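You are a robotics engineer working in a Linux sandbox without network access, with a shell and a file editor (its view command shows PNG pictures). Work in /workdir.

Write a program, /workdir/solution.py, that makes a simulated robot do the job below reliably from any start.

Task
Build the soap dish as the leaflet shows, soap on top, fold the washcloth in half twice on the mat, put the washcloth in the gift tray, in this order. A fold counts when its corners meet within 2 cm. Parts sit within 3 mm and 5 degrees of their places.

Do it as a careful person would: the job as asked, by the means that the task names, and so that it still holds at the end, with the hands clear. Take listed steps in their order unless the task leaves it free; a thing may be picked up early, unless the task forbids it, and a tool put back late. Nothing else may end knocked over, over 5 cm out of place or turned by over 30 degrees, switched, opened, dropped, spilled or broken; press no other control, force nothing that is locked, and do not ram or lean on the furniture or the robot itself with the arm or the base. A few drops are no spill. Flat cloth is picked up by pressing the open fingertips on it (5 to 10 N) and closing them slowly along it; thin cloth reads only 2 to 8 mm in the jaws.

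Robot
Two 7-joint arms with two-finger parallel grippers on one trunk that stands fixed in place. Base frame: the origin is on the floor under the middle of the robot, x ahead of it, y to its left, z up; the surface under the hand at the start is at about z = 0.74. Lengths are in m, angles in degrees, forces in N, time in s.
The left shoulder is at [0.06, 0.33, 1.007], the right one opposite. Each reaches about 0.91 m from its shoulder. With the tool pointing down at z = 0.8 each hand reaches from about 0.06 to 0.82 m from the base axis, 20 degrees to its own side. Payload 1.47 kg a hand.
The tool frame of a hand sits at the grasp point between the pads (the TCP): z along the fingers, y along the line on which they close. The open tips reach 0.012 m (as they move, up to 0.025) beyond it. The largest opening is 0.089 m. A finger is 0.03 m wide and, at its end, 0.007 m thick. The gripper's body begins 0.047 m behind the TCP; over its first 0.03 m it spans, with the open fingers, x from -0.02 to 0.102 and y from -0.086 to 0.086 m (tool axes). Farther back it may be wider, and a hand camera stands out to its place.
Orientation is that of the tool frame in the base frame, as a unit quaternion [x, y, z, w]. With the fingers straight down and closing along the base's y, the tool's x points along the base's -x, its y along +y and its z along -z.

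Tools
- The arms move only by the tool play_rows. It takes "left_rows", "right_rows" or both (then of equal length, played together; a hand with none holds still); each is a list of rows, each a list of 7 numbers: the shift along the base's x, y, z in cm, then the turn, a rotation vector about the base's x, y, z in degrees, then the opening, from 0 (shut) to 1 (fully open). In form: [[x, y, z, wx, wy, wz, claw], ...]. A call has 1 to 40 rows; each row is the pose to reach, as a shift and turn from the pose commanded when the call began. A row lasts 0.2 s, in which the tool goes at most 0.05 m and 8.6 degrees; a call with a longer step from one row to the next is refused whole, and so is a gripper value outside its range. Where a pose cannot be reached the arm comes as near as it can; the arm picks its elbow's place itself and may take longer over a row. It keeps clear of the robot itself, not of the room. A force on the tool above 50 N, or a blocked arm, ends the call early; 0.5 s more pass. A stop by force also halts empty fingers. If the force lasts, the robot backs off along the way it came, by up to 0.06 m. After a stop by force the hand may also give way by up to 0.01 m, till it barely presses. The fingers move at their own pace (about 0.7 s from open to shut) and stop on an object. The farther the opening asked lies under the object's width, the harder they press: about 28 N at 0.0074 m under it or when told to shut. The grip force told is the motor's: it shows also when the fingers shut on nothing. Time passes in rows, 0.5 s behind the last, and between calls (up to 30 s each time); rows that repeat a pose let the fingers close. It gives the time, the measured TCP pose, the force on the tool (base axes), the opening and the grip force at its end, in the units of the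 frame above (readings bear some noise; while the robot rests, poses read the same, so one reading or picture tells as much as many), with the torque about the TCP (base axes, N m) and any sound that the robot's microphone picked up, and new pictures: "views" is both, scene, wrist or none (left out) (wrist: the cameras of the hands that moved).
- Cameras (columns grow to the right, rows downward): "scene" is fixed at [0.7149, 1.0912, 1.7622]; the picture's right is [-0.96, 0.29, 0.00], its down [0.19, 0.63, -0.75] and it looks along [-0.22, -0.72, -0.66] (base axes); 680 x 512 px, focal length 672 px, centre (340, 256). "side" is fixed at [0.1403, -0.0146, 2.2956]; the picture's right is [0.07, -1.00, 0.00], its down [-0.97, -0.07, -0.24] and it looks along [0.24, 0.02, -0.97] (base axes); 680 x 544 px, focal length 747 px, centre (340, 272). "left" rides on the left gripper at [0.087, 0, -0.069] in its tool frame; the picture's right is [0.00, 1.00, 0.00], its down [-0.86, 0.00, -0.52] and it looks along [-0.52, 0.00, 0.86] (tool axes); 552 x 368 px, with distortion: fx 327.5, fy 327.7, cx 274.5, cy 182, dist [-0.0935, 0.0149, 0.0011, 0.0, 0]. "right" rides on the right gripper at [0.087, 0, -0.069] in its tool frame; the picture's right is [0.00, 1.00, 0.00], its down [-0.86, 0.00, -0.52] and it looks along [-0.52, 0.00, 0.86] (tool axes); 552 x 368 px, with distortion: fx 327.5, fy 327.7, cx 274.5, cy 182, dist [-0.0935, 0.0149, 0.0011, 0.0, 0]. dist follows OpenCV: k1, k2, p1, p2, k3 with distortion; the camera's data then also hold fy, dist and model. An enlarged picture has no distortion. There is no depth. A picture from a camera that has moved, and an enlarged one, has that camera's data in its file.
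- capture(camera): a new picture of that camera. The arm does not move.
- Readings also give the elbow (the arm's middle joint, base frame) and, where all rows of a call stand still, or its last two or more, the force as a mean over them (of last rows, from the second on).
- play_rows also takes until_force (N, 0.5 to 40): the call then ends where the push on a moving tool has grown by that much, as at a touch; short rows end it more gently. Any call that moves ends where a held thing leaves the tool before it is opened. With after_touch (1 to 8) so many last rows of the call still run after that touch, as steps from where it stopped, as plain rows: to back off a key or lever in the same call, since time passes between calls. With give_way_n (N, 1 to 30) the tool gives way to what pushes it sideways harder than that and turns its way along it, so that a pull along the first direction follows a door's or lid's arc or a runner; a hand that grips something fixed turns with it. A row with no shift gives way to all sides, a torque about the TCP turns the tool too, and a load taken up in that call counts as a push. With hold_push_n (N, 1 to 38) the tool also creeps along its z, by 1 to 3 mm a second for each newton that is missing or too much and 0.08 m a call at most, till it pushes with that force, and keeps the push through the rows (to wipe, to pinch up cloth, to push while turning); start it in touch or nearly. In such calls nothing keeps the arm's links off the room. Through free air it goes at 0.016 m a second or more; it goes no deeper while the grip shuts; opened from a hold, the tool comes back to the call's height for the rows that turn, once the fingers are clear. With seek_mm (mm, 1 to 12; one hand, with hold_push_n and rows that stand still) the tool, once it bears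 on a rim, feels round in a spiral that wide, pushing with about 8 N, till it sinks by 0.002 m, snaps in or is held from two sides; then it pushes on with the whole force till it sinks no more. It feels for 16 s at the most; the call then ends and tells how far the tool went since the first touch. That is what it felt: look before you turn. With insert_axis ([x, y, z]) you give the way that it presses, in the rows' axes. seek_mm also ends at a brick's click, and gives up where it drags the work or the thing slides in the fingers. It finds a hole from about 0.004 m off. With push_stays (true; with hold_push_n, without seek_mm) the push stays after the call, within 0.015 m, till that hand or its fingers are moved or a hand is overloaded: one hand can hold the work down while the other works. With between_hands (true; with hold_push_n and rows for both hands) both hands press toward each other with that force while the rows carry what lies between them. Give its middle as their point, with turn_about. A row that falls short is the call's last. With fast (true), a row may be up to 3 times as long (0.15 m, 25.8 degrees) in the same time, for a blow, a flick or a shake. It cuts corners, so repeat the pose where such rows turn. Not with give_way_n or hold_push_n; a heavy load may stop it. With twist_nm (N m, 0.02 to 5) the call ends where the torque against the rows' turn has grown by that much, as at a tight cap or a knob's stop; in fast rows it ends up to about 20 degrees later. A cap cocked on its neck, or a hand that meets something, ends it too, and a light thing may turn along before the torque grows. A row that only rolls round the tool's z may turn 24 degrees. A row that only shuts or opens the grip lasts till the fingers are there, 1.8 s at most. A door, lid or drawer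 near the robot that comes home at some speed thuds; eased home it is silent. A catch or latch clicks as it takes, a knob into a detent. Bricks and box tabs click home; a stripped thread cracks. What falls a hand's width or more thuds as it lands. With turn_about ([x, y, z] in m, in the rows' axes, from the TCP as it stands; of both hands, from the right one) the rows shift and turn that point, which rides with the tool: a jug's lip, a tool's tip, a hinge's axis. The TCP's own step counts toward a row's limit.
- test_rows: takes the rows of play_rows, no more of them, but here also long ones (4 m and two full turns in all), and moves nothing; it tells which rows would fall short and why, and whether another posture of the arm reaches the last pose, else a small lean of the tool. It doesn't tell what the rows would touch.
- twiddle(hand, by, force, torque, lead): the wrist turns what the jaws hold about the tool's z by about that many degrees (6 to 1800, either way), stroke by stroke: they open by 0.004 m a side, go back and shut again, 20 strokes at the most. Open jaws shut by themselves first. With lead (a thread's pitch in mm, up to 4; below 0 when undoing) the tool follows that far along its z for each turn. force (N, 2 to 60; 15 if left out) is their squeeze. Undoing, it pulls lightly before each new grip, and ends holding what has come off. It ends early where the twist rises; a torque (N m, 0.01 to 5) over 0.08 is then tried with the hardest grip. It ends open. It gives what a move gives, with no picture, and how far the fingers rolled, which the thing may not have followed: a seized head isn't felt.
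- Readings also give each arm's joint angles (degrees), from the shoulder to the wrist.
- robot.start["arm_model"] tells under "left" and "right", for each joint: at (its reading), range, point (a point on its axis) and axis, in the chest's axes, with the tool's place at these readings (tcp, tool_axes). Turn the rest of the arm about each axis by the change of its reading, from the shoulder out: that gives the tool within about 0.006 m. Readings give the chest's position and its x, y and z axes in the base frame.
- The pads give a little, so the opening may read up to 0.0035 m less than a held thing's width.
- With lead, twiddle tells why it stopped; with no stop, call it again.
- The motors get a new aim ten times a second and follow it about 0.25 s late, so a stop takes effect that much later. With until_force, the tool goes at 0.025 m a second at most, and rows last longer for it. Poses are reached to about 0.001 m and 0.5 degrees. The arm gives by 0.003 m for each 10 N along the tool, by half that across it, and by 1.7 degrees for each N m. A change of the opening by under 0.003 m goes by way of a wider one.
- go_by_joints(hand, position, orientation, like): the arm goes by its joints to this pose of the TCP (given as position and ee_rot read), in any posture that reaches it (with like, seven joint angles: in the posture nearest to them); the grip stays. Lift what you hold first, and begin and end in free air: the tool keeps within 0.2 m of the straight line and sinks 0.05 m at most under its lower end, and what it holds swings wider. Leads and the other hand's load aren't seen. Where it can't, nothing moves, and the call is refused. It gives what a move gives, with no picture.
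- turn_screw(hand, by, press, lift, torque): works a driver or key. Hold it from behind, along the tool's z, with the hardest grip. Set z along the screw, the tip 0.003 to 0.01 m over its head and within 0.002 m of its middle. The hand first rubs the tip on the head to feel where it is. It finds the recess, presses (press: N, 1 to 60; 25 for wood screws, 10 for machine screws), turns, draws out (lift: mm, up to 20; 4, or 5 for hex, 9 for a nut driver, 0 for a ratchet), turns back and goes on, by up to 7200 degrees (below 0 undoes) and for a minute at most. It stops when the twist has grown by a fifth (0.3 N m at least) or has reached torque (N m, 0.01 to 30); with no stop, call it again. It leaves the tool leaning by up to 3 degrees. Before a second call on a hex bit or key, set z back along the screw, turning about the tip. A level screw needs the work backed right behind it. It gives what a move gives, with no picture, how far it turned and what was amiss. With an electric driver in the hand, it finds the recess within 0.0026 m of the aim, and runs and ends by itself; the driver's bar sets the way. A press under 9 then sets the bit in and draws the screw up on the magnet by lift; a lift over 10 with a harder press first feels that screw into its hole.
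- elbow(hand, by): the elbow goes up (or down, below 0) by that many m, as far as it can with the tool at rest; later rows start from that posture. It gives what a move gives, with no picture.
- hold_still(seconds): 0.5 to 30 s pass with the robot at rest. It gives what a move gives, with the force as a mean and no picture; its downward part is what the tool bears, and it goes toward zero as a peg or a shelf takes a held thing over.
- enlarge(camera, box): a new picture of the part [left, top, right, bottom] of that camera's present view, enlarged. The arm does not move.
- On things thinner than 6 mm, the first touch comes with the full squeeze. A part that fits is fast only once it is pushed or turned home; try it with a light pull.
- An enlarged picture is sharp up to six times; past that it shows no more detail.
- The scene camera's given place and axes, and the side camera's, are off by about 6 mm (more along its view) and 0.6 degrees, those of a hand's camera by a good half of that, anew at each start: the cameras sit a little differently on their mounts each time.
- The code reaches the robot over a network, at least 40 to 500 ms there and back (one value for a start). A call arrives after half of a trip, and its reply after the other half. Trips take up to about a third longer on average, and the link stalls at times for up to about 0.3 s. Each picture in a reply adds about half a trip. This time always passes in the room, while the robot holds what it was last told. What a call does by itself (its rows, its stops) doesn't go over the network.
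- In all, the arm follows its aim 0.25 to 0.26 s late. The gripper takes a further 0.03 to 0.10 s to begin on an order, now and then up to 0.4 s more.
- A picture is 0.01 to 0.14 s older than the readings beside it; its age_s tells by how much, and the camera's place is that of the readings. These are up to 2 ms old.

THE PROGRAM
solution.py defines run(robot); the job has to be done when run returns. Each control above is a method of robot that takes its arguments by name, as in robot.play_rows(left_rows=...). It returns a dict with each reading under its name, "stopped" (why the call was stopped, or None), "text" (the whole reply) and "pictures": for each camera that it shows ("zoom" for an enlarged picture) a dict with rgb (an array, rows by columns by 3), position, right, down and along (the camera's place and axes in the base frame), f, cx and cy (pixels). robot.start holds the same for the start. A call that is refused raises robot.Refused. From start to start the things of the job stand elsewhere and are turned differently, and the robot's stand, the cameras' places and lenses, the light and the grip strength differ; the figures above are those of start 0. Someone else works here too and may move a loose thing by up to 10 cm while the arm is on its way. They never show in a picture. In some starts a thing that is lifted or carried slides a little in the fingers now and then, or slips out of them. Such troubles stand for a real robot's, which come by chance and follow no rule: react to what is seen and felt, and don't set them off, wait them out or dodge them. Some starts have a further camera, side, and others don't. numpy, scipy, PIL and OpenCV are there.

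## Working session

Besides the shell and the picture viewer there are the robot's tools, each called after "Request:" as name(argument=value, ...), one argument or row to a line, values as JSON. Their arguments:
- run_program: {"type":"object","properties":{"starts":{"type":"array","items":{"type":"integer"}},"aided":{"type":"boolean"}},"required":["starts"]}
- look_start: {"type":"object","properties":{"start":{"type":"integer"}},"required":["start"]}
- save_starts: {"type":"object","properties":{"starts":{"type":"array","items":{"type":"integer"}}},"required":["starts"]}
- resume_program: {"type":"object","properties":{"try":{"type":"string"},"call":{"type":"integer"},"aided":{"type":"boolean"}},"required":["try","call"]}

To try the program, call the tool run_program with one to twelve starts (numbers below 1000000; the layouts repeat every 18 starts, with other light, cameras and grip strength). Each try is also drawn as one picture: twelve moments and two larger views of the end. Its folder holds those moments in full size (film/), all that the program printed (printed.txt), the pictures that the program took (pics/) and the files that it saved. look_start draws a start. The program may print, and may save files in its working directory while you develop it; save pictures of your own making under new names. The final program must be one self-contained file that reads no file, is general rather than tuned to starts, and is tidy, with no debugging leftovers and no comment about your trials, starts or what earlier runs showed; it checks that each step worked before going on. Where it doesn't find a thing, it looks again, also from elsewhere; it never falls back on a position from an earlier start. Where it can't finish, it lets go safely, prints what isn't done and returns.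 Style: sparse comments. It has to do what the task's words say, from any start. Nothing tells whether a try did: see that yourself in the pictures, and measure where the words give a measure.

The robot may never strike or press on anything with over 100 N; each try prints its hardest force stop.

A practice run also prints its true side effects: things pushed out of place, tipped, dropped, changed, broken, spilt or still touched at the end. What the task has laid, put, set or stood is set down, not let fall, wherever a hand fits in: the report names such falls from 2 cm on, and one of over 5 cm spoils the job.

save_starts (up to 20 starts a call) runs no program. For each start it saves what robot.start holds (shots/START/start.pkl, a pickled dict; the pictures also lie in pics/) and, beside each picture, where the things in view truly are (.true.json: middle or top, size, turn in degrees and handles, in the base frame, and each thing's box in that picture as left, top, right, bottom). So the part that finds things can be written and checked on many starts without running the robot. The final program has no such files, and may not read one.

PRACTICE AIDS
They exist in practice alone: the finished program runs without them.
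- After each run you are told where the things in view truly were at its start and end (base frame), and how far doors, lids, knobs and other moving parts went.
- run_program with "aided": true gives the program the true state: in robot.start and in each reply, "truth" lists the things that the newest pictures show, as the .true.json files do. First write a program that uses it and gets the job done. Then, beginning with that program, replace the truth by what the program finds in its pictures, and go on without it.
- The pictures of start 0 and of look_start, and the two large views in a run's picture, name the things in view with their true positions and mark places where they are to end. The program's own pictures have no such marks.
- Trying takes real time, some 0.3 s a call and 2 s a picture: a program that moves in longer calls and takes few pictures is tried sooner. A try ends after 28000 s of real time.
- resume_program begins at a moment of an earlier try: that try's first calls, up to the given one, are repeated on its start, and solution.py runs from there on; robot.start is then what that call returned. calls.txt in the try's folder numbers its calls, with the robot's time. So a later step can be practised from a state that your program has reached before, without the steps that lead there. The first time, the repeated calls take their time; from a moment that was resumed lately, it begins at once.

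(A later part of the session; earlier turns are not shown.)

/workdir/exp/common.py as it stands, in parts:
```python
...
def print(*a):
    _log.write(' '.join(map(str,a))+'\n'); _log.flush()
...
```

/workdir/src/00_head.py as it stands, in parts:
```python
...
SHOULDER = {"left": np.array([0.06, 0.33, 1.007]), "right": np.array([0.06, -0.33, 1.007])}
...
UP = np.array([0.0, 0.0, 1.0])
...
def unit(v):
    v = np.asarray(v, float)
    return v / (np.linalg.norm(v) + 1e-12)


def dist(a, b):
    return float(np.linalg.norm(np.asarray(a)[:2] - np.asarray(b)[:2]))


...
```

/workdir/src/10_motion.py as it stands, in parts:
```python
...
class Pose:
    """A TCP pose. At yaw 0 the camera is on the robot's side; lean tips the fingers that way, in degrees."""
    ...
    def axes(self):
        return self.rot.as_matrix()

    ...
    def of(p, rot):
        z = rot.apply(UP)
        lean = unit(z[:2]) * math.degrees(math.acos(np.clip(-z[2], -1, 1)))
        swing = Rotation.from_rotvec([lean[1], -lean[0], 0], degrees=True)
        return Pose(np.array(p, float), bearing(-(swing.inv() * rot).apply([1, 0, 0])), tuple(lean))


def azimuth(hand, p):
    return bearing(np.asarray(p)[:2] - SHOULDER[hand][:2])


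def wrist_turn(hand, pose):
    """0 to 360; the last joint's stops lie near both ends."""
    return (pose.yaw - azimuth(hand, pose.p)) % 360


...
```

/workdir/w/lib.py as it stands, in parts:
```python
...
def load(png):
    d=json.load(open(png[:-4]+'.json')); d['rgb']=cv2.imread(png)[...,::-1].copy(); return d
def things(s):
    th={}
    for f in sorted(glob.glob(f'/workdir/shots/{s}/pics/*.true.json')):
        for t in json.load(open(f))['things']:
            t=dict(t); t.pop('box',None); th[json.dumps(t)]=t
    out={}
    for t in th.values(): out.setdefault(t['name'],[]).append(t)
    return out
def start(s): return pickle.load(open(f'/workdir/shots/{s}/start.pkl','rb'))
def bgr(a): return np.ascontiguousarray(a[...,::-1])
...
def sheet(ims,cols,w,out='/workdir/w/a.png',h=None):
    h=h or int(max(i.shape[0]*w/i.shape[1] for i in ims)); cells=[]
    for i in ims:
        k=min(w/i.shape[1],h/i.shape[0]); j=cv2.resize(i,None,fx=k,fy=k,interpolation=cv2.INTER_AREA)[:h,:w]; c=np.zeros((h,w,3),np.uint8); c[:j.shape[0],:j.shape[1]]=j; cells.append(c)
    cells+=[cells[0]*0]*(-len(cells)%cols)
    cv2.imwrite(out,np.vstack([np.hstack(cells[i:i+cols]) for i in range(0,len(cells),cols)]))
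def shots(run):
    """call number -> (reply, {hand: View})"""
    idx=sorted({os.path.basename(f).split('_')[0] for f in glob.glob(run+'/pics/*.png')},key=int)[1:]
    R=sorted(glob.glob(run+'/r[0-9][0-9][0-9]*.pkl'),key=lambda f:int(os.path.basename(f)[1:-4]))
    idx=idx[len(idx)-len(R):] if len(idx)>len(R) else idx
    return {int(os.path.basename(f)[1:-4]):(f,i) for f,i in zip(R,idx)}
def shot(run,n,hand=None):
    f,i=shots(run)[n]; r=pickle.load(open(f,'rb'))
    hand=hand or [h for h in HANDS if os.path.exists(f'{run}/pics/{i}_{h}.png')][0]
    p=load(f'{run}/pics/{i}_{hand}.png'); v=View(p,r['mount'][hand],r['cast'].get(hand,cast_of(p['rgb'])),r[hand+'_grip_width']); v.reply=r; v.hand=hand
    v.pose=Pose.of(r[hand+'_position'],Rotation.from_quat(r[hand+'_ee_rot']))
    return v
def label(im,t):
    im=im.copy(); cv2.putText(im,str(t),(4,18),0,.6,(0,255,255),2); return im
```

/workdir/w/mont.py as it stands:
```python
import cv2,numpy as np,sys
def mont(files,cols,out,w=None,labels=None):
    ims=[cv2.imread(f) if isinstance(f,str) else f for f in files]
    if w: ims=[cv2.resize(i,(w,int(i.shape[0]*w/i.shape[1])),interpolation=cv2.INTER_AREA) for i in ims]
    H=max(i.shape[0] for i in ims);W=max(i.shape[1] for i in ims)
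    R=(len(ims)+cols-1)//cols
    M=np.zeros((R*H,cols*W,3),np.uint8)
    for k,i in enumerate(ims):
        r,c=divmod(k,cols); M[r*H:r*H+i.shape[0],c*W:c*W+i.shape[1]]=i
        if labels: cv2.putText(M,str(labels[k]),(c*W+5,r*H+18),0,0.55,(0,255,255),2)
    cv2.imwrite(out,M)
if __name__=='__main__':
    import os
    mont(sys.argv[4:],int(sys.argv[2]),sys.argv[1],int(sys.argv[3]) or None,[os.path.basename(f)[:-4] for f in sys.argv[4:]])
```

```bash
cd /workdir && sed -n 1,75p runs/028_start1/log.txt | cut -c1-200; cat > w/t14.py <<'EOF'
exec(open('/workdir/w/lib.py').read())
run='runs/028_start1'
for n in sorted(shots(run)):
    if not 70<n<100: continue
    r=pickle.load(open(f'{run}/r{n:03d}.pkl','rb'))
    print(n,r['right_position'],[(t['centre'],t['yaw'],t['tilt']) for t in r['truth'] if t['name']=='slat' and dist(t['centre'],r['right_position'])<0.04])
EOF
python3 w/t14.py
```

```text
#6 t16 singles [<612.4,-39.5,742.0 y-0.4 s0.92> <610.1,-43.4,742.0 y-0.2 s0.89> <613.4,-42.1,742.0 y-0.2 s0.53> <612.7,-39.0,742.0 y-0.2 s0.56> <609.7,-39.6,742.0 y-0.2 s0.89>]
#6 t16 calibrated left <611.6,-40.9,742.0 y-0.2 s0.90> [1.8 0.8 3.7 0.7 0.9 -0.5]
#8 t23 tray <618.3,-308.4,762.8 y42.1 s0.58>
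#12 t34 singles [<545.5,-377.3,763.6 y132.0 s0.71> <547.6,-377.4,763.6 y132.0 s0.65> <547.3,-375.2,764.1 y132.0 s0.77> <545.2,-375.2,763.7 y132.0 s0.71>]
#12 t34 calibrated right <546.4,-376.3,761.2 y132.0 s0.70> [0 0.3 2.9 2 0.6 0.3]
#14 t40 slats [<709.1,19.1,758.0 y165.0 s0.99> <554.1,136.6,758.0 y25.0 s0.99> <564.1,-43.4,758.0 y10.0 s0.98> <441.6,151.6,758.0 y95.0 s0.98> <479.1,266.6,758.0 y70.0 s0.97> <539.1,264.1,758.0 y110.0
#16 t46 upright/tipped <563.1,-42.9,758.0 y10.0 s0.86> <564.9,-42.1,759.1 y11.2 s1.00> <563.2,-40.1,754.0 y11.2 s0.53>
#16 t46 sight <564.1,-43.4,758.0 y10.0 s0.98> <564.9,-42.1,759.1 y11.2 s1.00>
#19 t51 took 0.0118
#21 t57 held [1 0 0] [-0.44 0.55 -0.1 -0.48] 0.8
#21 t57 dish <546.4,-376.5,761.2 y132.2 s0.72>
#29 t67 seat 0 0 [0.4 0.5 -0.2] [0.8 -0.4 0.3]
#31 t69 dish <546.4,-376.5,761.2 y132.4 s0.74>
#31 t69 slat_in 0 0.92 0.1 0.58
#33 t74 upright/tipped <712.6,21.1,758.0 y165.0 s0.93> <708.8,21.6,759.0 y167.0 s1.00> <707.4,19.8,754.0 y167.0 s0.56>
#33 t74 sight <709.1,19.1,758.0 y165.0 s0.99> <708.8,21.6,759.0 y167.0 s1.00>
#37 t80 took 0
#37 t80 TROUBLE the grip missed
#43 t89 tray <621.5,-309.0,766.4 y42.1 s0.66>
#44 t92 dish <546.0,-376.2,761.2 y132.3 s0.81>
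#44 t92 slat_in 0 1 0.4 0.53
#44 t92 slat_in 1 0.23 1.9 0.07
#44 t92 slat_in 2 0.26 1.3 0.04
#44 t92 slat_in 3 0.26 1.3 0.02
#44 t92 slat_in 4 0.23 1.9 -0
#44 t92 slat_in 5 0.41 2 -1.17
#46 t96 slats [<649.1,-10.9,758.0 y170.0 s0.99> <554.1,136.6,758.0 y25.0 s0.99> <441.6,151.6,758.0 y100.0 s0.96> <479.1,269.1,758.0 y65.0 s0.96> <539.1,264.1,758.0 y110.0 s0.95>]
#48 t101 upright/tipped <651.1,-8.9,758.0 y170.0 s0.93> <651.0,-8.8,759.1 y170.7 s0.99> <650.0,-6.4,754.0 y170.8 s0.53>
#48 t101 sight <649.1,-10.9,758.0 y170.0 s0.99> <651.0,-8.8,759.1 y170.7 s0.99>
#51 t107 took 0.0122
#53 t111 held [1 0 0] [-0.52 -0.08 0.1 -0.41] 0.92
#53 t111 dish <546.4,-376.2,761.2 y132.4 s0.57>
#61 t120 seat 1 0 [1 1.1 5.9] [0.2 -0.6 0.3]
#63 t122 held [0 0 0] [0.17 0.43 -0.1 0.08] 0.96
#63 t122 dish <547.1,-375.9,761.2 y132.6 s0.64>
#71 t132 seat 1 1 [0.6 1.3 0.2] [-0.1 0.1 0.4]
#73 t135 dish <549.0,-375.9,761.2 y132.9 s0.69>
#73 t135 slat_in 1 0.96 0.6 0.67
#74 t139 upright/tipped <554.6,138.6,758.0 y25.0 s0.76> <551.6,136.0,757.8 y26.7 s0.62> <551.9,138.5,752.8 y27.7 s0.46>
#74 t139 sight <554.1,136.6,758.0 y25.0 s0.99> <551.6,136.0,757.8 y26.7 s0.62>
#78 t145 took 0.0117
#80 t152 held [-2 0 -3] [0.07 0.1 0.6 -0.09] 0.94
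#80 t152 dish <549.0,-376.3,761.2 y132.9 s0.53>
#88 t161 seat 2 0 [0 0.2 -0.4] [-0.8 0.4 1.3]
#90 t164 dish <551.7,-378.3,761.2 y133.1 s0.73>
#90 t164 slat_in 2 0.93 0.4 0.65
#91 t167 upright/tipped <440.6,147.6,758.0 y100.0 s0.75> <441.0,151.1,757.4 y97.3 s0.78> <439.5,146.8,752.3 y97.5 s0.53>
#91 t167 sight <441.6,151.6,758.0 y100.0 s0.96> <441.0,151.1,757.4 y97.3 s0.78>
#94 t172 took 0.0118
#96 t177 held [-2 0 -3] [-0.15 0.29 0.47 0.27] 0.94
#96 t177 dish <551.6,-378.5,761.2 y133.2 s0.59>
#100 t183 seat 3 0 [0.1 -0.3 -0.8] [-1.8 0.3 5]
#102 t187 dish <552.2,-378.4,761.2 y133.2 s0.81>
#102 t187 slat_in 3 0.86 0.1 0.7
#104 t191 upright/tipped <539.6,263.1,758.0 y110.0 s0.94> <539.8,261.8,757.0 y108.0 s0.96> <541.3,264.3,752.0 y107.9 s0.53>
#104 t191 sight <539.1,264.1,758.0 y110.0 s0.95> <539.8,261.8,757.0 y108.0 s0.96>
#109 t198 took 0.0121
#118 t214 upright/tipped <499.1,-35.5,758.0 y90.0 s0.83> <499.8,-40.1,759.1 y90.4 s0.97> <501.8,-41.4,754.0 y90.6 s0.61>
#118 t214 sight <501.6,-40.5,759.0 y90.0 s0.00> <499.8,-40.1,759.1 y90.4 s0.97>
#121 t219 took 0.0122
#123 t223 held [0 0 0] [0.17 0.14 0.01 -0.37] 0.95
#123 t223 dish <552.5,-378.8,761.2 y133.2 s0.65>
#131 t232 seat 4 0 [0.6 0.6 6.6] [-0.8 0.4 1.5]
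#133 t234 held [0 0 0] [0.32 0.08 0.16 -0.12] 0.97
#133 t234 dish <552.8,-378.9,761.2 y133.2 s0.66>
#141 t243 seat 4 1 [0.1 0.3 0.8] [-0.5 0.4 0.8]
#143 t246 dish <553.1,-378.8,761.2 y133.1 s0.83>
#143 t246 slat_in 4 0.9 0.3 0.83
#145 t250 upright/tipped <478.1,265.1,758.0 y65.0 s0.99> <478.0,266.9,757.0 y67.0 s0.89> <479.3,264.9,752.0 y67.5 s0.58>
#145 t250 sight <479.1,269.1,758.0 y65.0 s0.96> <478.0,266.9,757.0 y67.0 s0.89>
#149 t256 took 0.012
#150 t260 STOP stopped in row 22 (left hand): the held thing left the tool; the commanded pose is now the measured one
#150 t260 TROUBLE a part slipped out of the fingers
#156 t268 tray <622.3,-309.0,766.3 y42.2 s0.68>
#157 t271 dish <552.5,-378.9,761.2 y133.1 s0.80>
73 [0.5746, -0.4031, 0.8617] [([0.576, -0.404, 0.762], 133.0, 0), ([0.593, -0.423, 0.762], -47.0, 0)]
74 [0.553, 0.137, 0.8388] [([0.555, 0.137, 0.75], 116.0, 5)]
80 [0.5579, -0.3842, 0.8005] [([0.576, -0.404, 0.762], 133.0, 0), ([0.561, -0.382, 0.777], 133.0, 2)]
90 [0.5556, -0.3885, 0.8609] [([0.578, -0.405, 0.762], 133.0, 0), ([0.561, -0.387, 0.762], 133.0, 0)]
91 [0.4407, 0.1505, 0.8419] [([0.441, 0.154, 0.75], 7.0, 2)]
96 [0.5418, -0.3686, 0.8014] [([0.544, -0.366, 0.777], -47.0, 2), ([0.561, -0.387, 0.762], 133.0, 0)]
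```

```bash
cd /workdir
cat > w/t15.py <<'EOF'
exec(open('/workdir/w/lib.py').read())
ims=[]
for s in (2,4,5,9):
    ims.append(label(cv2.imread(f'shots/{s}/pics/000_scene.png'),s))
sheet(ims,2,680)
for s in range(18):
    t=things(s); print(s,[k for k in t if k not in('slat','orange soap','washcloth','mat','gift tray inside','soap dish','gift tray')], t['mat'][0]['top'], t['soap dish'][0]['centre'], t['gift tray inside'][0]['top'],t['gift tray inside'][0]['yaw'], sorted(start(s)['pictures']))
EOF
python3 w/t15.py
```

```text
0 [] [0.562, -0.04, 0.742] [0.452, -0.382, 0.752] [0.611, -0.426, 0.744] -105.0 ['left', 'right', 'scene', 'side']Traceback (most recent call last):
  File "/workdir/w/t15.py", line 7, in <module>
    t=things(s); print(s,[k for k in t if k not in('slat','orange soap','washcloth','mat','gift tray inside','soap dish','gift tray')], t['mat'][0]['top'], t['soap dish'][0]['centre'], t['gift tray inside'][0]['top'],t['gift tray inside'][0]['yaw'], sorted(start(s)['pictures']))
                                                                                                                                                            ~^^^^^^^^^^^^^
KeyError: 'soap dish'
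```

View /workdir/w/a.png

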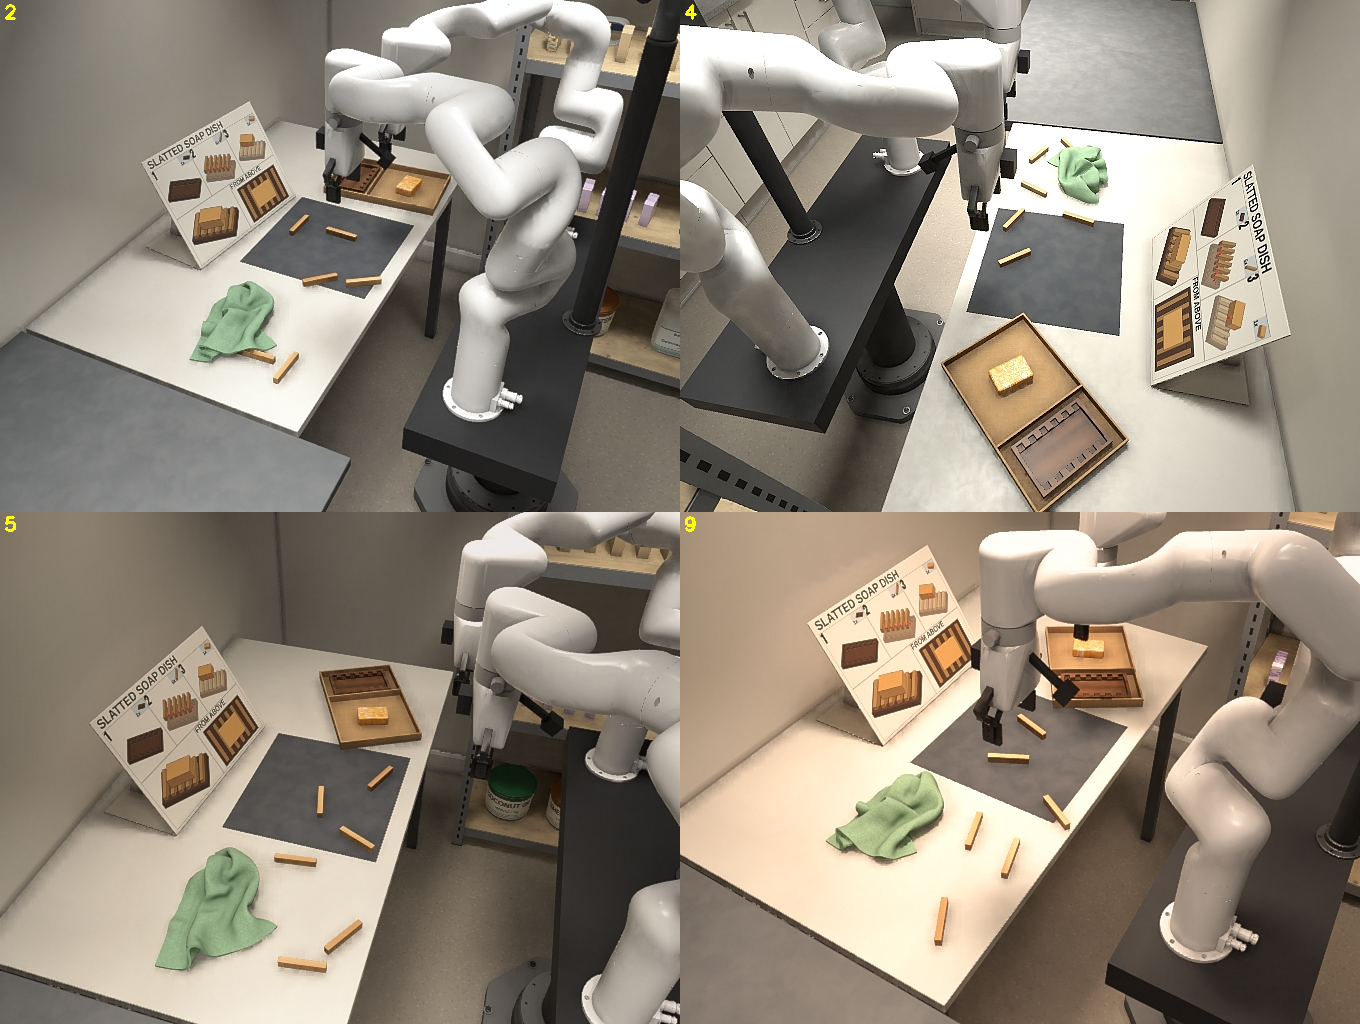

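```bash
cd /workdir && grep -E "STOP|carry|short|elbow" runs/028_start4/log.txt runs/028_start2/log.txt | cut -c1-420; cat > w/t15.py <<'EOF'
exec(open('/workdir/w/lib.py').read())
def ray(s,u,v,z):
    c=start(s)['pictures']['scene']; d=np.array(c['along'])+np.array(c['right'])*(u-c['cx'])/c['f']+np.array(c['down'])*(v-c['cy'])/c['f']
    return c['position']+d*(z-c['position'][2])/d[2]
for s,pts in ((5,[(456,333,0),(457,158,.74),(226,125,.74)]),(2,[(300,433,.74),(28,329,.74),(272,120,.74),(350,458,.74)]),(9,[(526,134,.74),(268,495,.74)])):
    m=np.array(things(s)['mat'][0]['top'])
    print(s,m,[np.round(ray(s,*p)-m*[1,1,0],3) for p in pts])
for s in range(18):
    t=things(s); print(s,t['mat'][0]['top'][:2], t.get('soap dish',[{}])[0].get('centre'), t.get('gift tray inside',[{}])[0].get('top'),t.get('gift tray inside',[{}])[0].get('yaw'), 'side' in start(s)['pictures'])
EOF
python3 w/t15.py
```

```text
runs/028_start4/log.txt:#228 t401 STOP stopped in row 7 (right hand): the arm was blocked (forearm on something outside); the commanded pose is now the measured one
runs/028_start4/log.txt:#228 t401 carry stopped in row 7 (right hand): the arm was blocked (forearm on something outside); the commanded pose is now the measured one P<613.8,-398.9,815.3 y-138.2 l0.2,-0.5> P<630.8,-420.5,811.7 y-137.5 l0.2,-0.1> [130 -39.2 -129.7 104.7 -37.7 54.1 -24.4]
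runs/028_start4/log.txt:#228 t401 TROUBLE the arm was held up while carrying
runs/028_start4/log.txt:#277 t488 STOP stopped in row 8 (right hand): the arm was blocked; the commanded pose is now the measured one
runs/028_start4/log.txt:#277 t488 short [right] stopped in row 8 (right hand): the arm was blocked; the commanded pose is now the measured one [[P<424.4,-536.3,915.2 y-171.6 l4.4,0.1> P<399.6,-597.1,839.5 y190.0 l-0.0,-0.0> [39.4 -22.3 -66.6 135.3 -23.5 52.2 -20.4]]]
runs/028_start4/log.txt:#278 t489 STOP stopped in row 3 (right hand): the arm was blocked; the commanded pose is now the measured one
runs/028_start4/log.txt:#278 t489 short [right] stopped in row 3 (right hand): the arm was blocked; the commanded pose is now the measured one [[P<423.8,-540.9,902.5 y-170.1 l3.2,0.4> P<399.6,-597.1,839.5 y190.0 l-0.0,-0.0> [42.6 -19.6 -71 135 -21.7 51 -23.9]]]
runs/028_start4/log.txt:#279 t490 STOP stopped in row 1 (right hand): the force on the tool passed its limit at 50 N (the readings are from after the stop); the commanded pose is now the measured one
runs/028_start4/log.txt:#280 t491 STOP stopped (right hand): the arm was blocked; the commanded pose is now the measured one
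runs/028_start4/log.txt:#281 t492 STOP stopped in row 3 (right hand): the arm was blocked; the commanded pose is now the measured one
runs/028_start4/log.txt:#281 t492 short [right] stopped in row 3 (right hand): the arm was blocked; the commanded pose is now the measured one [[P<417.3,-559.4,934.5 y-169.3 l3.6,-1.5> P<399.6,-597.1,839.5 y190.0 l-0.0,-0.0> [26 -16.5 -56.1 132.9 -16.6 53.7 -30.5]]]
runs/028_start4/log.txt:#283 t494 STOP stopped (right hand): the arm was blocked (forearm on something outside); the commanded pose is now the measured one
runs/028_start2/log.txt:#219 t531 STOP stopped in row 9 (right hand): the force on the tool passed its limit at 50 N (the readings are from after the stop); the commanded pose is now the measured one
runs/028_start2/log.txt:#219 t531 short [right] stopped in row 9 (right hand): the force on the tool passed its limit at 50 N (the readings are from after the stop); the commanded pose is now the measured one [[P<395.8,-634.0,856.2 y169.7 l-0.4,1.0> P<397.0,-640.9,839.5 y170.0 l-0.0,0.0> [-70.9 7.2 29 128.8 -4.2 45.9 -28.9]]]
runs/028_start2/log.txt:#220 t533 STOP stopped in row 3 (right hand): the arm was blocked; the commanded pose is now the measured one
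runs/028_start2/log.txt:#220 t533 short [right] stopped in row 3 (right hand): the arm was blocked; the commanded pose is now the measured one [[P<399.7,-636.9,852.8 y169.9 l0.0,0.3> P<397.0,-640.9,839.5 y170.0 l-0.0,0.0> [-70.5 8.1 28.7 128.6 -5.1 44.6 -28.4]]]
runs/028_start2/log.txt:#221 t534 STOP stopped in row 2 (right hand): the arm was blocked; the commanded pose is now the measured one
5 [ 0.712 -0.04   0.742] [array([-0.306, -0.599,  0.   ]), array([-0.219, -0.597,  0.74 ]), array([ 0.508, -0.576,  0.74 ])]
2 [ 0.562 -0.04   0.742] [array([-0.222,  0.606,  0.74 ]), array([0.478, 0.603, 0.74 ]), array([ 0.503, -0.574,  0.74 ]), array([-0.334,  0.619,  0.74 ])]
9 [0.562 0.06  0.742] [array([-0.21 , -0.604,  0.74 ]), array([-0.218,  0.587,  0.74 ])]
0 [0.562, -0.04] [0.452, -0.382, 0.752] [0.611, -0.426, 0.744] -105.0 True
1 [0.612, -0.04] None [0.67, -0.265, 0.746] -48.0 True
2 [0.562, -0.04] [0.632, -0.372, 0.752] [0.467, -0.383, 0.744] 94.0 True
3 [0.662, -0.09] [0.655, -0.374, 0.752] [0.608, -0.532, 0.744] 163.0 True
4 [0.562, 0.01] None [0.52, -0.305, 0.745] 46.0 True
5 [0.712, -0.04] None [0.666, -0.334, 0.745] 27.0 True
6 [0.612, -0.09] [0.514, -0.298, 0.754] [0.671, -0.35, 0.745] -108.0 True
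7 [0.562, -0.14] [0.64, -0.382, 0.753] [0.475, -0.371, 0.745] 86.0 True
8 [0.512, -0.04] [0.452, -0.328, 0.752] [0.542, -0.467, 0.744] -147.0 True
9 [0.562, 0.06] [0.512, -0.2, 0.754] [0.6, -0.339, 0.745] -148.0 True
10 [0.512, 0.01] [0.404, -0.359, 0.752] [0.568, -0.337, 0.744] -82.0 True
11 [0.662, -0.14] None [0.61, -0.465, 0.744] 3.0 True
12 [0.612, -0.19] [0.648, -0.208, 0.754] [0.56, -0.347, 0.746] 148.0 True
13 [0.512, -0.09] None [0.516, -0.415, 0.744] -16.0 True
14 [0.512, -0.29] [0.418, -0.553, 0.752] [0.428, -0.718, 0.744] -177.0 True
15 [0.612, 0.01] [0.503, -0.364, 0.752] [0.663, -0.325, 0.744] -76.0 True
16 [0.512, -0.09] [0.497, -0.234, 0.754] [0.52, -0.397, 0.745] -172.0 True
17 [0.562, 0.01] [0.492, -0.249, 0.753] [0.652, -0.287, 0.745] -103.0 True
```

```bash
cd /workdir && head -c 1500 runs/028_start4/calls.txt; echo; cat > w/t10.py <<'EOF'
exec(open('/workdir/w/lib.py').read())
for run in sys.argv[1:]:
    out=[]
    for n,(f,i) in shots('runs/'+run).items():
        r=pickle.load(open(f,'rb')); h='right'
        P=Pose.of(r[h+'_position'],Rotation.from_quat(r[h+'_ee_rot']))
        line=unit(P.p-0.247*P.axes[:,2]-SHOULDER[h]); e,u=(unit(v-line*(v@line)) for v in (r[h+'_elbow']-SHOULDER[h],UP))
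        sw=math.degrees(math.atan2(np.cross(u,e)@line,e@u))
        out.append(f"{n}:az{azimuth(h,P.p):.0f} t{wrist_turn(h,P):.0f} sw{sw:.0f} ey{r[h+'_elbow'][1]:.2f}")
    print(run,' | '.join(out[:48]))
EOF
python3 w/t10.py 028_start4 028_start7
```

```text
1 3.2 s play_rows
2 6.0 s play_rows
3 9.2 s play_rows
4 11.4 s play_rows
5 13.7 s play_rows
6 15.9 s play_rows
7 21.1 s play_rows
8 22.9 s play_rows
9 26.7 s play_rows
10 28.9 s play_rows
11 31.1 s play_rows
12 33.3 s play_rows
13 37.8 s play_rows
14 39.5 s play_rows
15 42.2 s play_rows
16 44.8 s play_rows
17 46.0 s play_rows
18 47.6 s play_rows
19 49.4 s play_rows
20 53.3 s play_rows
21 54.5 s play_rows
22 56.6 s play_rows
23 57.4 s play_rows
24 58.1 s play_rows
25 58.9 s play_rows
26 59.6 s play_rows
27 61.5 s play_rows
28 62.8 s play_rows
29 64.0 s play_rows
30 65.2 s play_rows
31 66.5 s play_rows
32 70.1 s play_rows
33 71.6 s play_rows
34 73.2 s play_rows
35 73.9 s play_rows
36 75.9 s play_rows
37 80.5 s play_rows
38 81.6 s play_rows
39 83.9 s play_rows
40 84.6 s play_rows
41 85.4 s play_rows
42 86.3 s play_rows
43 87.1 s play_rows
44 88.9 s play_rows
45 89.8 s play_rows
46 91.0 s play_rows
47 93.1 s play_rows
48 93.8 s play_rows
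49 94.6 s play_rows
50 95.9 s play_rows
51 97.3 s play_rows
52 98.6 s play_rows
53 99.7 s play_rows
54 101.1 s play_rows
55 103.3 s play_rows
56 105.6 s play_rows
57 107.0 s play_rows
58 108.5 s play_rows
59 109.3 s play_rows
60 110.0 s play_rows
61 111.9 s play_rows
62 114.9 s play_rows
63 116.2 s play_rows
64 117.8 s play_rows
65 119.0 s play_rows
66 120.1 s play_rows
67 121.3 s play_rows
68 122.6 s play_rows
69 125.2 s play_rows
70 128.3 s play_rows
71 129.5 s play_rows
72 131.1 s play_rows
73 131.8 s play_rows
74 133.8 s play_rows
75 138.7 s 
028_start4 1:az7 t180 sw3 ey-0.34 | 3:az-14 t184 sw13 ey-0.37 | 4:az-14 t184 sw13 ey-0.37 | 5:az-14 t184 sw13 ey-0.37 | 6:az-14 t184 sw13 ey-0.37 | 8:az-2 t180 sw8 ey-0.36 | 9:az-9 t55 sw-13 ey-0.31 | 10:az-9 t145 sw-5 ey-0.34 | 11:az-9 t235 sw3 ey-0.37 | 12:az-9 t324 sw12 ey-0.40 | 14:az-14 t184 sw-10 ey-0.26 | 16:az39 t181 sw21 ey-0.30 | 21:az-14 t151 sw10 ey-0.41 | 31:az-14 t150 sw5 ey-0.38 | 32:az51 t194 sw29 ey-0.23 | 38:az-12 t147 sw9 ey-0.40 | 46:az-12 t147 sw7 ey-0.39 | 54:az-11 t146 sw5 ey-0.37 | 56:az-14 t184 sw-5 ey-0.29 | 70:az41 t229 sw11 ey-0.27 | 76:az-10 t145 sw-1 ey-0.36 | 86:az-9 t144 sw-1 ey-0.36 | 94:az-9 t143 sw-2 ey-0.34 | 96:az-13 t183 sw5 ey-0.33 | 109:az41 t229 sw4 ey-0.25 | 116:az-7 t142 sw-13 ey-0.31 | 126:az-8 t142 sw-12 ey-0.31 | 136:az-7 t141 sw-11 ey-0.33 | 138:az-14 t184 sw11 ey-0.36 | 149:az41 t229 sw1 ey-0.24 | 156:az-6 t140 sw-20 ey-0.29 | 164:az-6 t140 sw-20 ey-0.28 | 173:az-5 t141 sw-20 ey-0.26 | 182:az-6 t138 sw-17 ey-0.27 | 184:az-14 t183 sw24 ey-0.42 | 198:az41 t228 sw-9 ey-0.21 | 204:az-5 t136 sw-36 ey-0.24 | 212:az-4 t137 sw-36 ey-0.23 | 220:az-2 t180 sw28 ey-0.45 | 221:az-8 t180 sw14 ey-0.40 | 222:az3 t180 sw26 ey-0.46 | 223:az3 t215 sw23 ey-0.43 | 236:az-2 t180 sw-33 ey-0.18 | 237:az-9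 t180 sw-17 ey-0.27 | 238:az-9 t180 sw-15 ey-0.28 | 239:az-7 t228 sw-22 ey-0.27 | 251:az-2 t180 sw20 ey-0.42 | 252:az-9 t180 sw-8 ey-0.31
028_start7 2:az7 t180 sw3 ey-0.34 | 4:az-36 t206 sw13 ey-0.36 | 5:az-36 t206 sw13 ey-0.36 | 6:az-36 t206 sw13 ey-0.36 | 7:az-36 t206 sw13 ey-0.36 | 9:az-6 t180 sw8 ey-0.36 | 10:az-6 t92 sw-8 ey-0.32 | 11:az-6 t182 sw0 ey-0.35 | 12:az-6 t272 sw8 ey-0.37 | 14:az-36 t206 sw0 ey-0.32 | 16:az19 t246 sw5 ey-0.32 | 21:az-11 t188 sw-1 ey-0.37 | 28:az-11 t188 sw-1 ey-0.36 | 29:az26 t224 sw2 ey-0.31 | 34:az-9 t185 sw-2 ey-0.36 | 44:az-9 t185 sw-2 ey-0.35 | 45:az27 t228 sw11 ey-0.27 | 51:az-7 t183 sw-2 ey-0.35 | 61:az-7 t183 sw-2 ey-0.35 | 62:az46 t135 sw4 ey-0.26 | 67:az-4 t181 sw0 ey-0.34 | 75:az-4 t180 sw0 ey-0.34 | 84:az-4 t180 sw0 ey-0.34 | 85:az46 t124 sw6 ey-0.24 | 90:az-1 t178 sw2 ey-0.34 | 100:az-1 t178 sw2 ey-0.34 | 111:az-1 t178 sw2 ey-0.34 | 112:az46 t114 sw6 ey-0.19 | 117:az1 t175 sw3 ey-0.34 | 125:az1 t176 sw2 ey-0.33 | 133:az1 t177 sw2 ey-0.34 | 134:az-6 t180 sw-1 ey-0.31 | 135:az-6 t264 sw-0 ey-0.34 | 140:az-5 t276 sw-6 ey-0.33 | 151:az-5 t180 sw-3 ey-0.32
```

```bash
cd /workdir && for s in 1 12 5 4 6 3; do echo $s; grep -nE "soap|took 0.05" runs/028_start$s/log.txt | head -12 | cut -c1-150; done; cat w/t11.py
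```

```text
1
91:#177 t305 soap rough <669.7,-265.9,771.2 y125.0 s1.02>
93:#179 t310 soap rough <621.8,-204.7,770.5 y55.0 s0.88>
104:#186 t320 soap rough <612.4,-271.3,796.7 y55.0 s0.61>
105:#187 t322 soap rough <669.7,-266.0,771.2 y125.0 s0.95>
106:#188 t325 soap rough <621.8,-206.0,770.4 y55.0 s0.88>
117:#195 t335 soap rough <605.0,-271.4,796.7 y20.0 s0.73>
118:#196 t337 soap rough <669.7,-266.1,771.2 y125.0 s0.97>
119:#197 t340 soap rough <633.6,-209.1,770.5 y115.0 s0.87>
131:#205 t352 soap rough <603.4,-271.5,796.7 y20.0 s0.76>
132:#206 t354 soap rough <669.8,-266.2,771.2 y125.0 s0.96>
133:#207 t356 soap rough <621.8,-206.0,770.4 y55.0 s0.89>
144:#214 t367 soap rough <603.5,-271.3,796.7 y20.0 s0.68>
12
65:#144 t240 soap rough <560.0,-347.3,770.7 y140.0 s0.88>
66:#145 t243 soap rough <536.3,-311.7,769.6 y20.0 s0.98>
77:#152 t253 soap rough <645.6,-316.8,796.2 y85.0 s0.83>
78:#153 t255 soap rough <567.0,-366.1,770.7 y30.0 s0.55>
79:#154 t257 soap rough <560.7,-346.5,770.7 y140.0 s1.21>
80:#155 t260 soap rough <536.5,-312.0,770.2 y20.0 s0.98>
91:#162 t270 soap rough <644.2,-316.7,796.2 y85.0 s0.79>
92:#163 t272 soap rough <560.7,-348.2,770.7 y140.0 s0.77>
93:#164 t274 soap rough <534.7,-313.6,769.5 y25.0 s1.01>
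104:#171 t284 soap rough <644.3,-317.0,796.2 y90.0 s0.80>
105:#172 t286 soap rough <560.5,-348.5,770.7 y140.0 s0.70>
106:#173 t288 soap rough <561.7,-346.9,770.7 y140.0 s1.19>
5
81:#191 t377 soap rough <694.8,-271.8,770.6 y115.0 s0.80>
82:#192 t379 soap rough <613.0,-309.2,770.6 y35.0 s0.88>
83:#193 t382 soap rough <688.9,-228.4,770.6 y25.0 s1.44>
84:#194 t386 soap rough <735.4,-323.6,770.6 y15.0 s0.69>
95:#201 t397 soap rough <734.0,-378.2,796.1 y95.0 s0.85>
96:#202 t400 soap rough <693.6,-273.1,770.6 y115.0 s0.78>
97:#203 t402 soap rough <613.4,-309.1,770.6 y35.0 s0.87>
98:#204 t406 soap rough <703.9,-237.4,770.6 y115.0 s1.46>
99:#205 t410 soap rough <619.1,-329.4,770.6 y85.0 s0.95>
111:#213 t424 soap rough <733.9,-379.6,796.1 y95.0 s0.82>
112:#214 t426 soap rough <692.4,-273.2,770.6 y120.0 s0.79>
113:#215 t429 soap rough <612.2,-309.2,770.6 y35.0 s0.88>
4
100:#222 t389 soap rough <519.9,-303.9,770.8 y35.0 s1.05>
101:#223 t391 soap rough <523.0,-301.9,769.9 y40.0 s1.64>
103:#227 t398 took 0.0522
115:#238 t414 soap rough <614.3,-397.0,796.3 y40.0 s1.87>
117:#238 t414 soap <616.2,-397.2,795.7 y41.2 s0.68> [-4.635 -27.09] -1.24
118:#239 t417 soap rough <614.7,-397.2,795.7 y40.0 s1.75>
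120:#243 t423 took 0.0552
209:#365 t651 soap rough <615.7,-398.3,796.3 y40.0 s1.87>
211:#365 t651 soap <616.4,-400.8,795.6 y42.1 s0.61> [-2.261 -24.22] -0.3486
212:#366 t654 soap rough <617.9,-397.8,795.6 y45.0 s1.75>
214:#369 t659 took 0.0549
6
67:#144 t240 soap rough <672.9,-349.5,770.7 y65.0 s1.02>
68:#145 t243 soap rough <682.4,-327.0,769.8 y70.0 s1.31>
70:#148 t248 took 0.052
73:#159 t264 soap rough <516.6,-300.8,796.2 y75.0 s1.31>
75:#159 t264 soap <515.0,-303.2,796.7 y72.8 s0.66> [-3.175 0.04352] 0.2753
76:#160 t267 soap rough <518.0,-292.7,796.7 y70.0 s1.79>
78:#163 t272 took 0.0521
81:#176 t288 soap rough <518.3,-299.7,796.2 y70.0 s1.20>
83:#176 t288 soap <518.0,-299.2,796.1 y72.8 s0.78> [1.435 -1.442] 0.3062
84:#177 t291 soap rough <519.5,-291.7,796.1 y75.0 s1.63>
86:#181 t297 took 0.0523
89:#192 t310 soap rough <516.5,-299.8,796.3 y75.0 s1.22>
3
95:#185 t396 soap rough <610.0,-526.8,770.9 y155.0 s1.16>
96:#186 t399 soap rough <613.4,-530.9,769.9 y145.0 s1.43>
98:#190 t407 took 0.0524
101:#203 t428 soap rough <655.3,-364.1,796.4 y165.0 s1.33>
103:#203 t428 soap <654.9,-365.4,797.2 y162.5 s0.58> [5.576 0.1263] 0.88
104:#204 t430 soap rough <623.4,-345.9,797.2 y50.0 s1.41>
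106:#205 t433 soap rough <658.4,-360.9,797.4 y160.0 s1.54>
108:#206 t436 soap rough <624.4,-346.7,798.2 y50.0 s1.43>
110:#207 t439 soap rough <656.9,-358.9,798.4 y155.0 s1.43>
exec(open('/workdir/w/lib.py').read())
def note(t,s): print(f'({s.score:.2f})',end=' ')
def test(name,v,c,truth,z):
    so=find_soap(v,c,0.12,z)
    print(name, 'NONE' if so is None else (np.round((so.p-truth['centre'])*1000)[:2], round(wrap(so.yaw-truth['yaw'],180),1), round(so.score,2)),end=' | ')
for run in sorted(glob.glob('runs/026_*')):
    T=rtruth(run); t=T['orange soap'][0]; c=np.array(t['centre'])
    for k,v in enumerate(views(run,'right')[1:]):
        if v.sees(c[None],40)[0]: test(run[14:]+'.'+str(k),v,c+[.01,.01,0],t,c[2]+.013)
    print()
t=things(0)['orange soap'][0]
for n in(252,253,254): test(n,shot('runs/027_start0',n),t['centre'],t,.77)
print()
for n in(260,261,262): test(n,shot('runs/027_start0',n),[.444,-.39],t,.796)
test(109,View(load('runs/003_start0/pics/109_right.png'),np.zeros(6),np.array([.05,.1]),.07),[.452,-.382],{'centre':[.452,-.382,0],'yaw':75},.796)
```

```bash
cd /workdir && cat > w/t12.py <<'EOF'
exec(open('/workdir/w/lib.py').read())
ims=[]
for run,ns in (('028_start1',(177,179)),('028_start12',(145,)),('028_start5',(191,193,194)),('028_start4',(223,238,239)),('028_start6',(145,)),('028_start3',(203,204))):
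    for n in ns:
        v=shot('runs/'+run,n,'right')
        ims.append(label(bgr(v.rgb),f'{run[4:]} {n}'))
sheet(ims,3,552)
EOF
python3 w/t12.py
```

```text
(no output)
```

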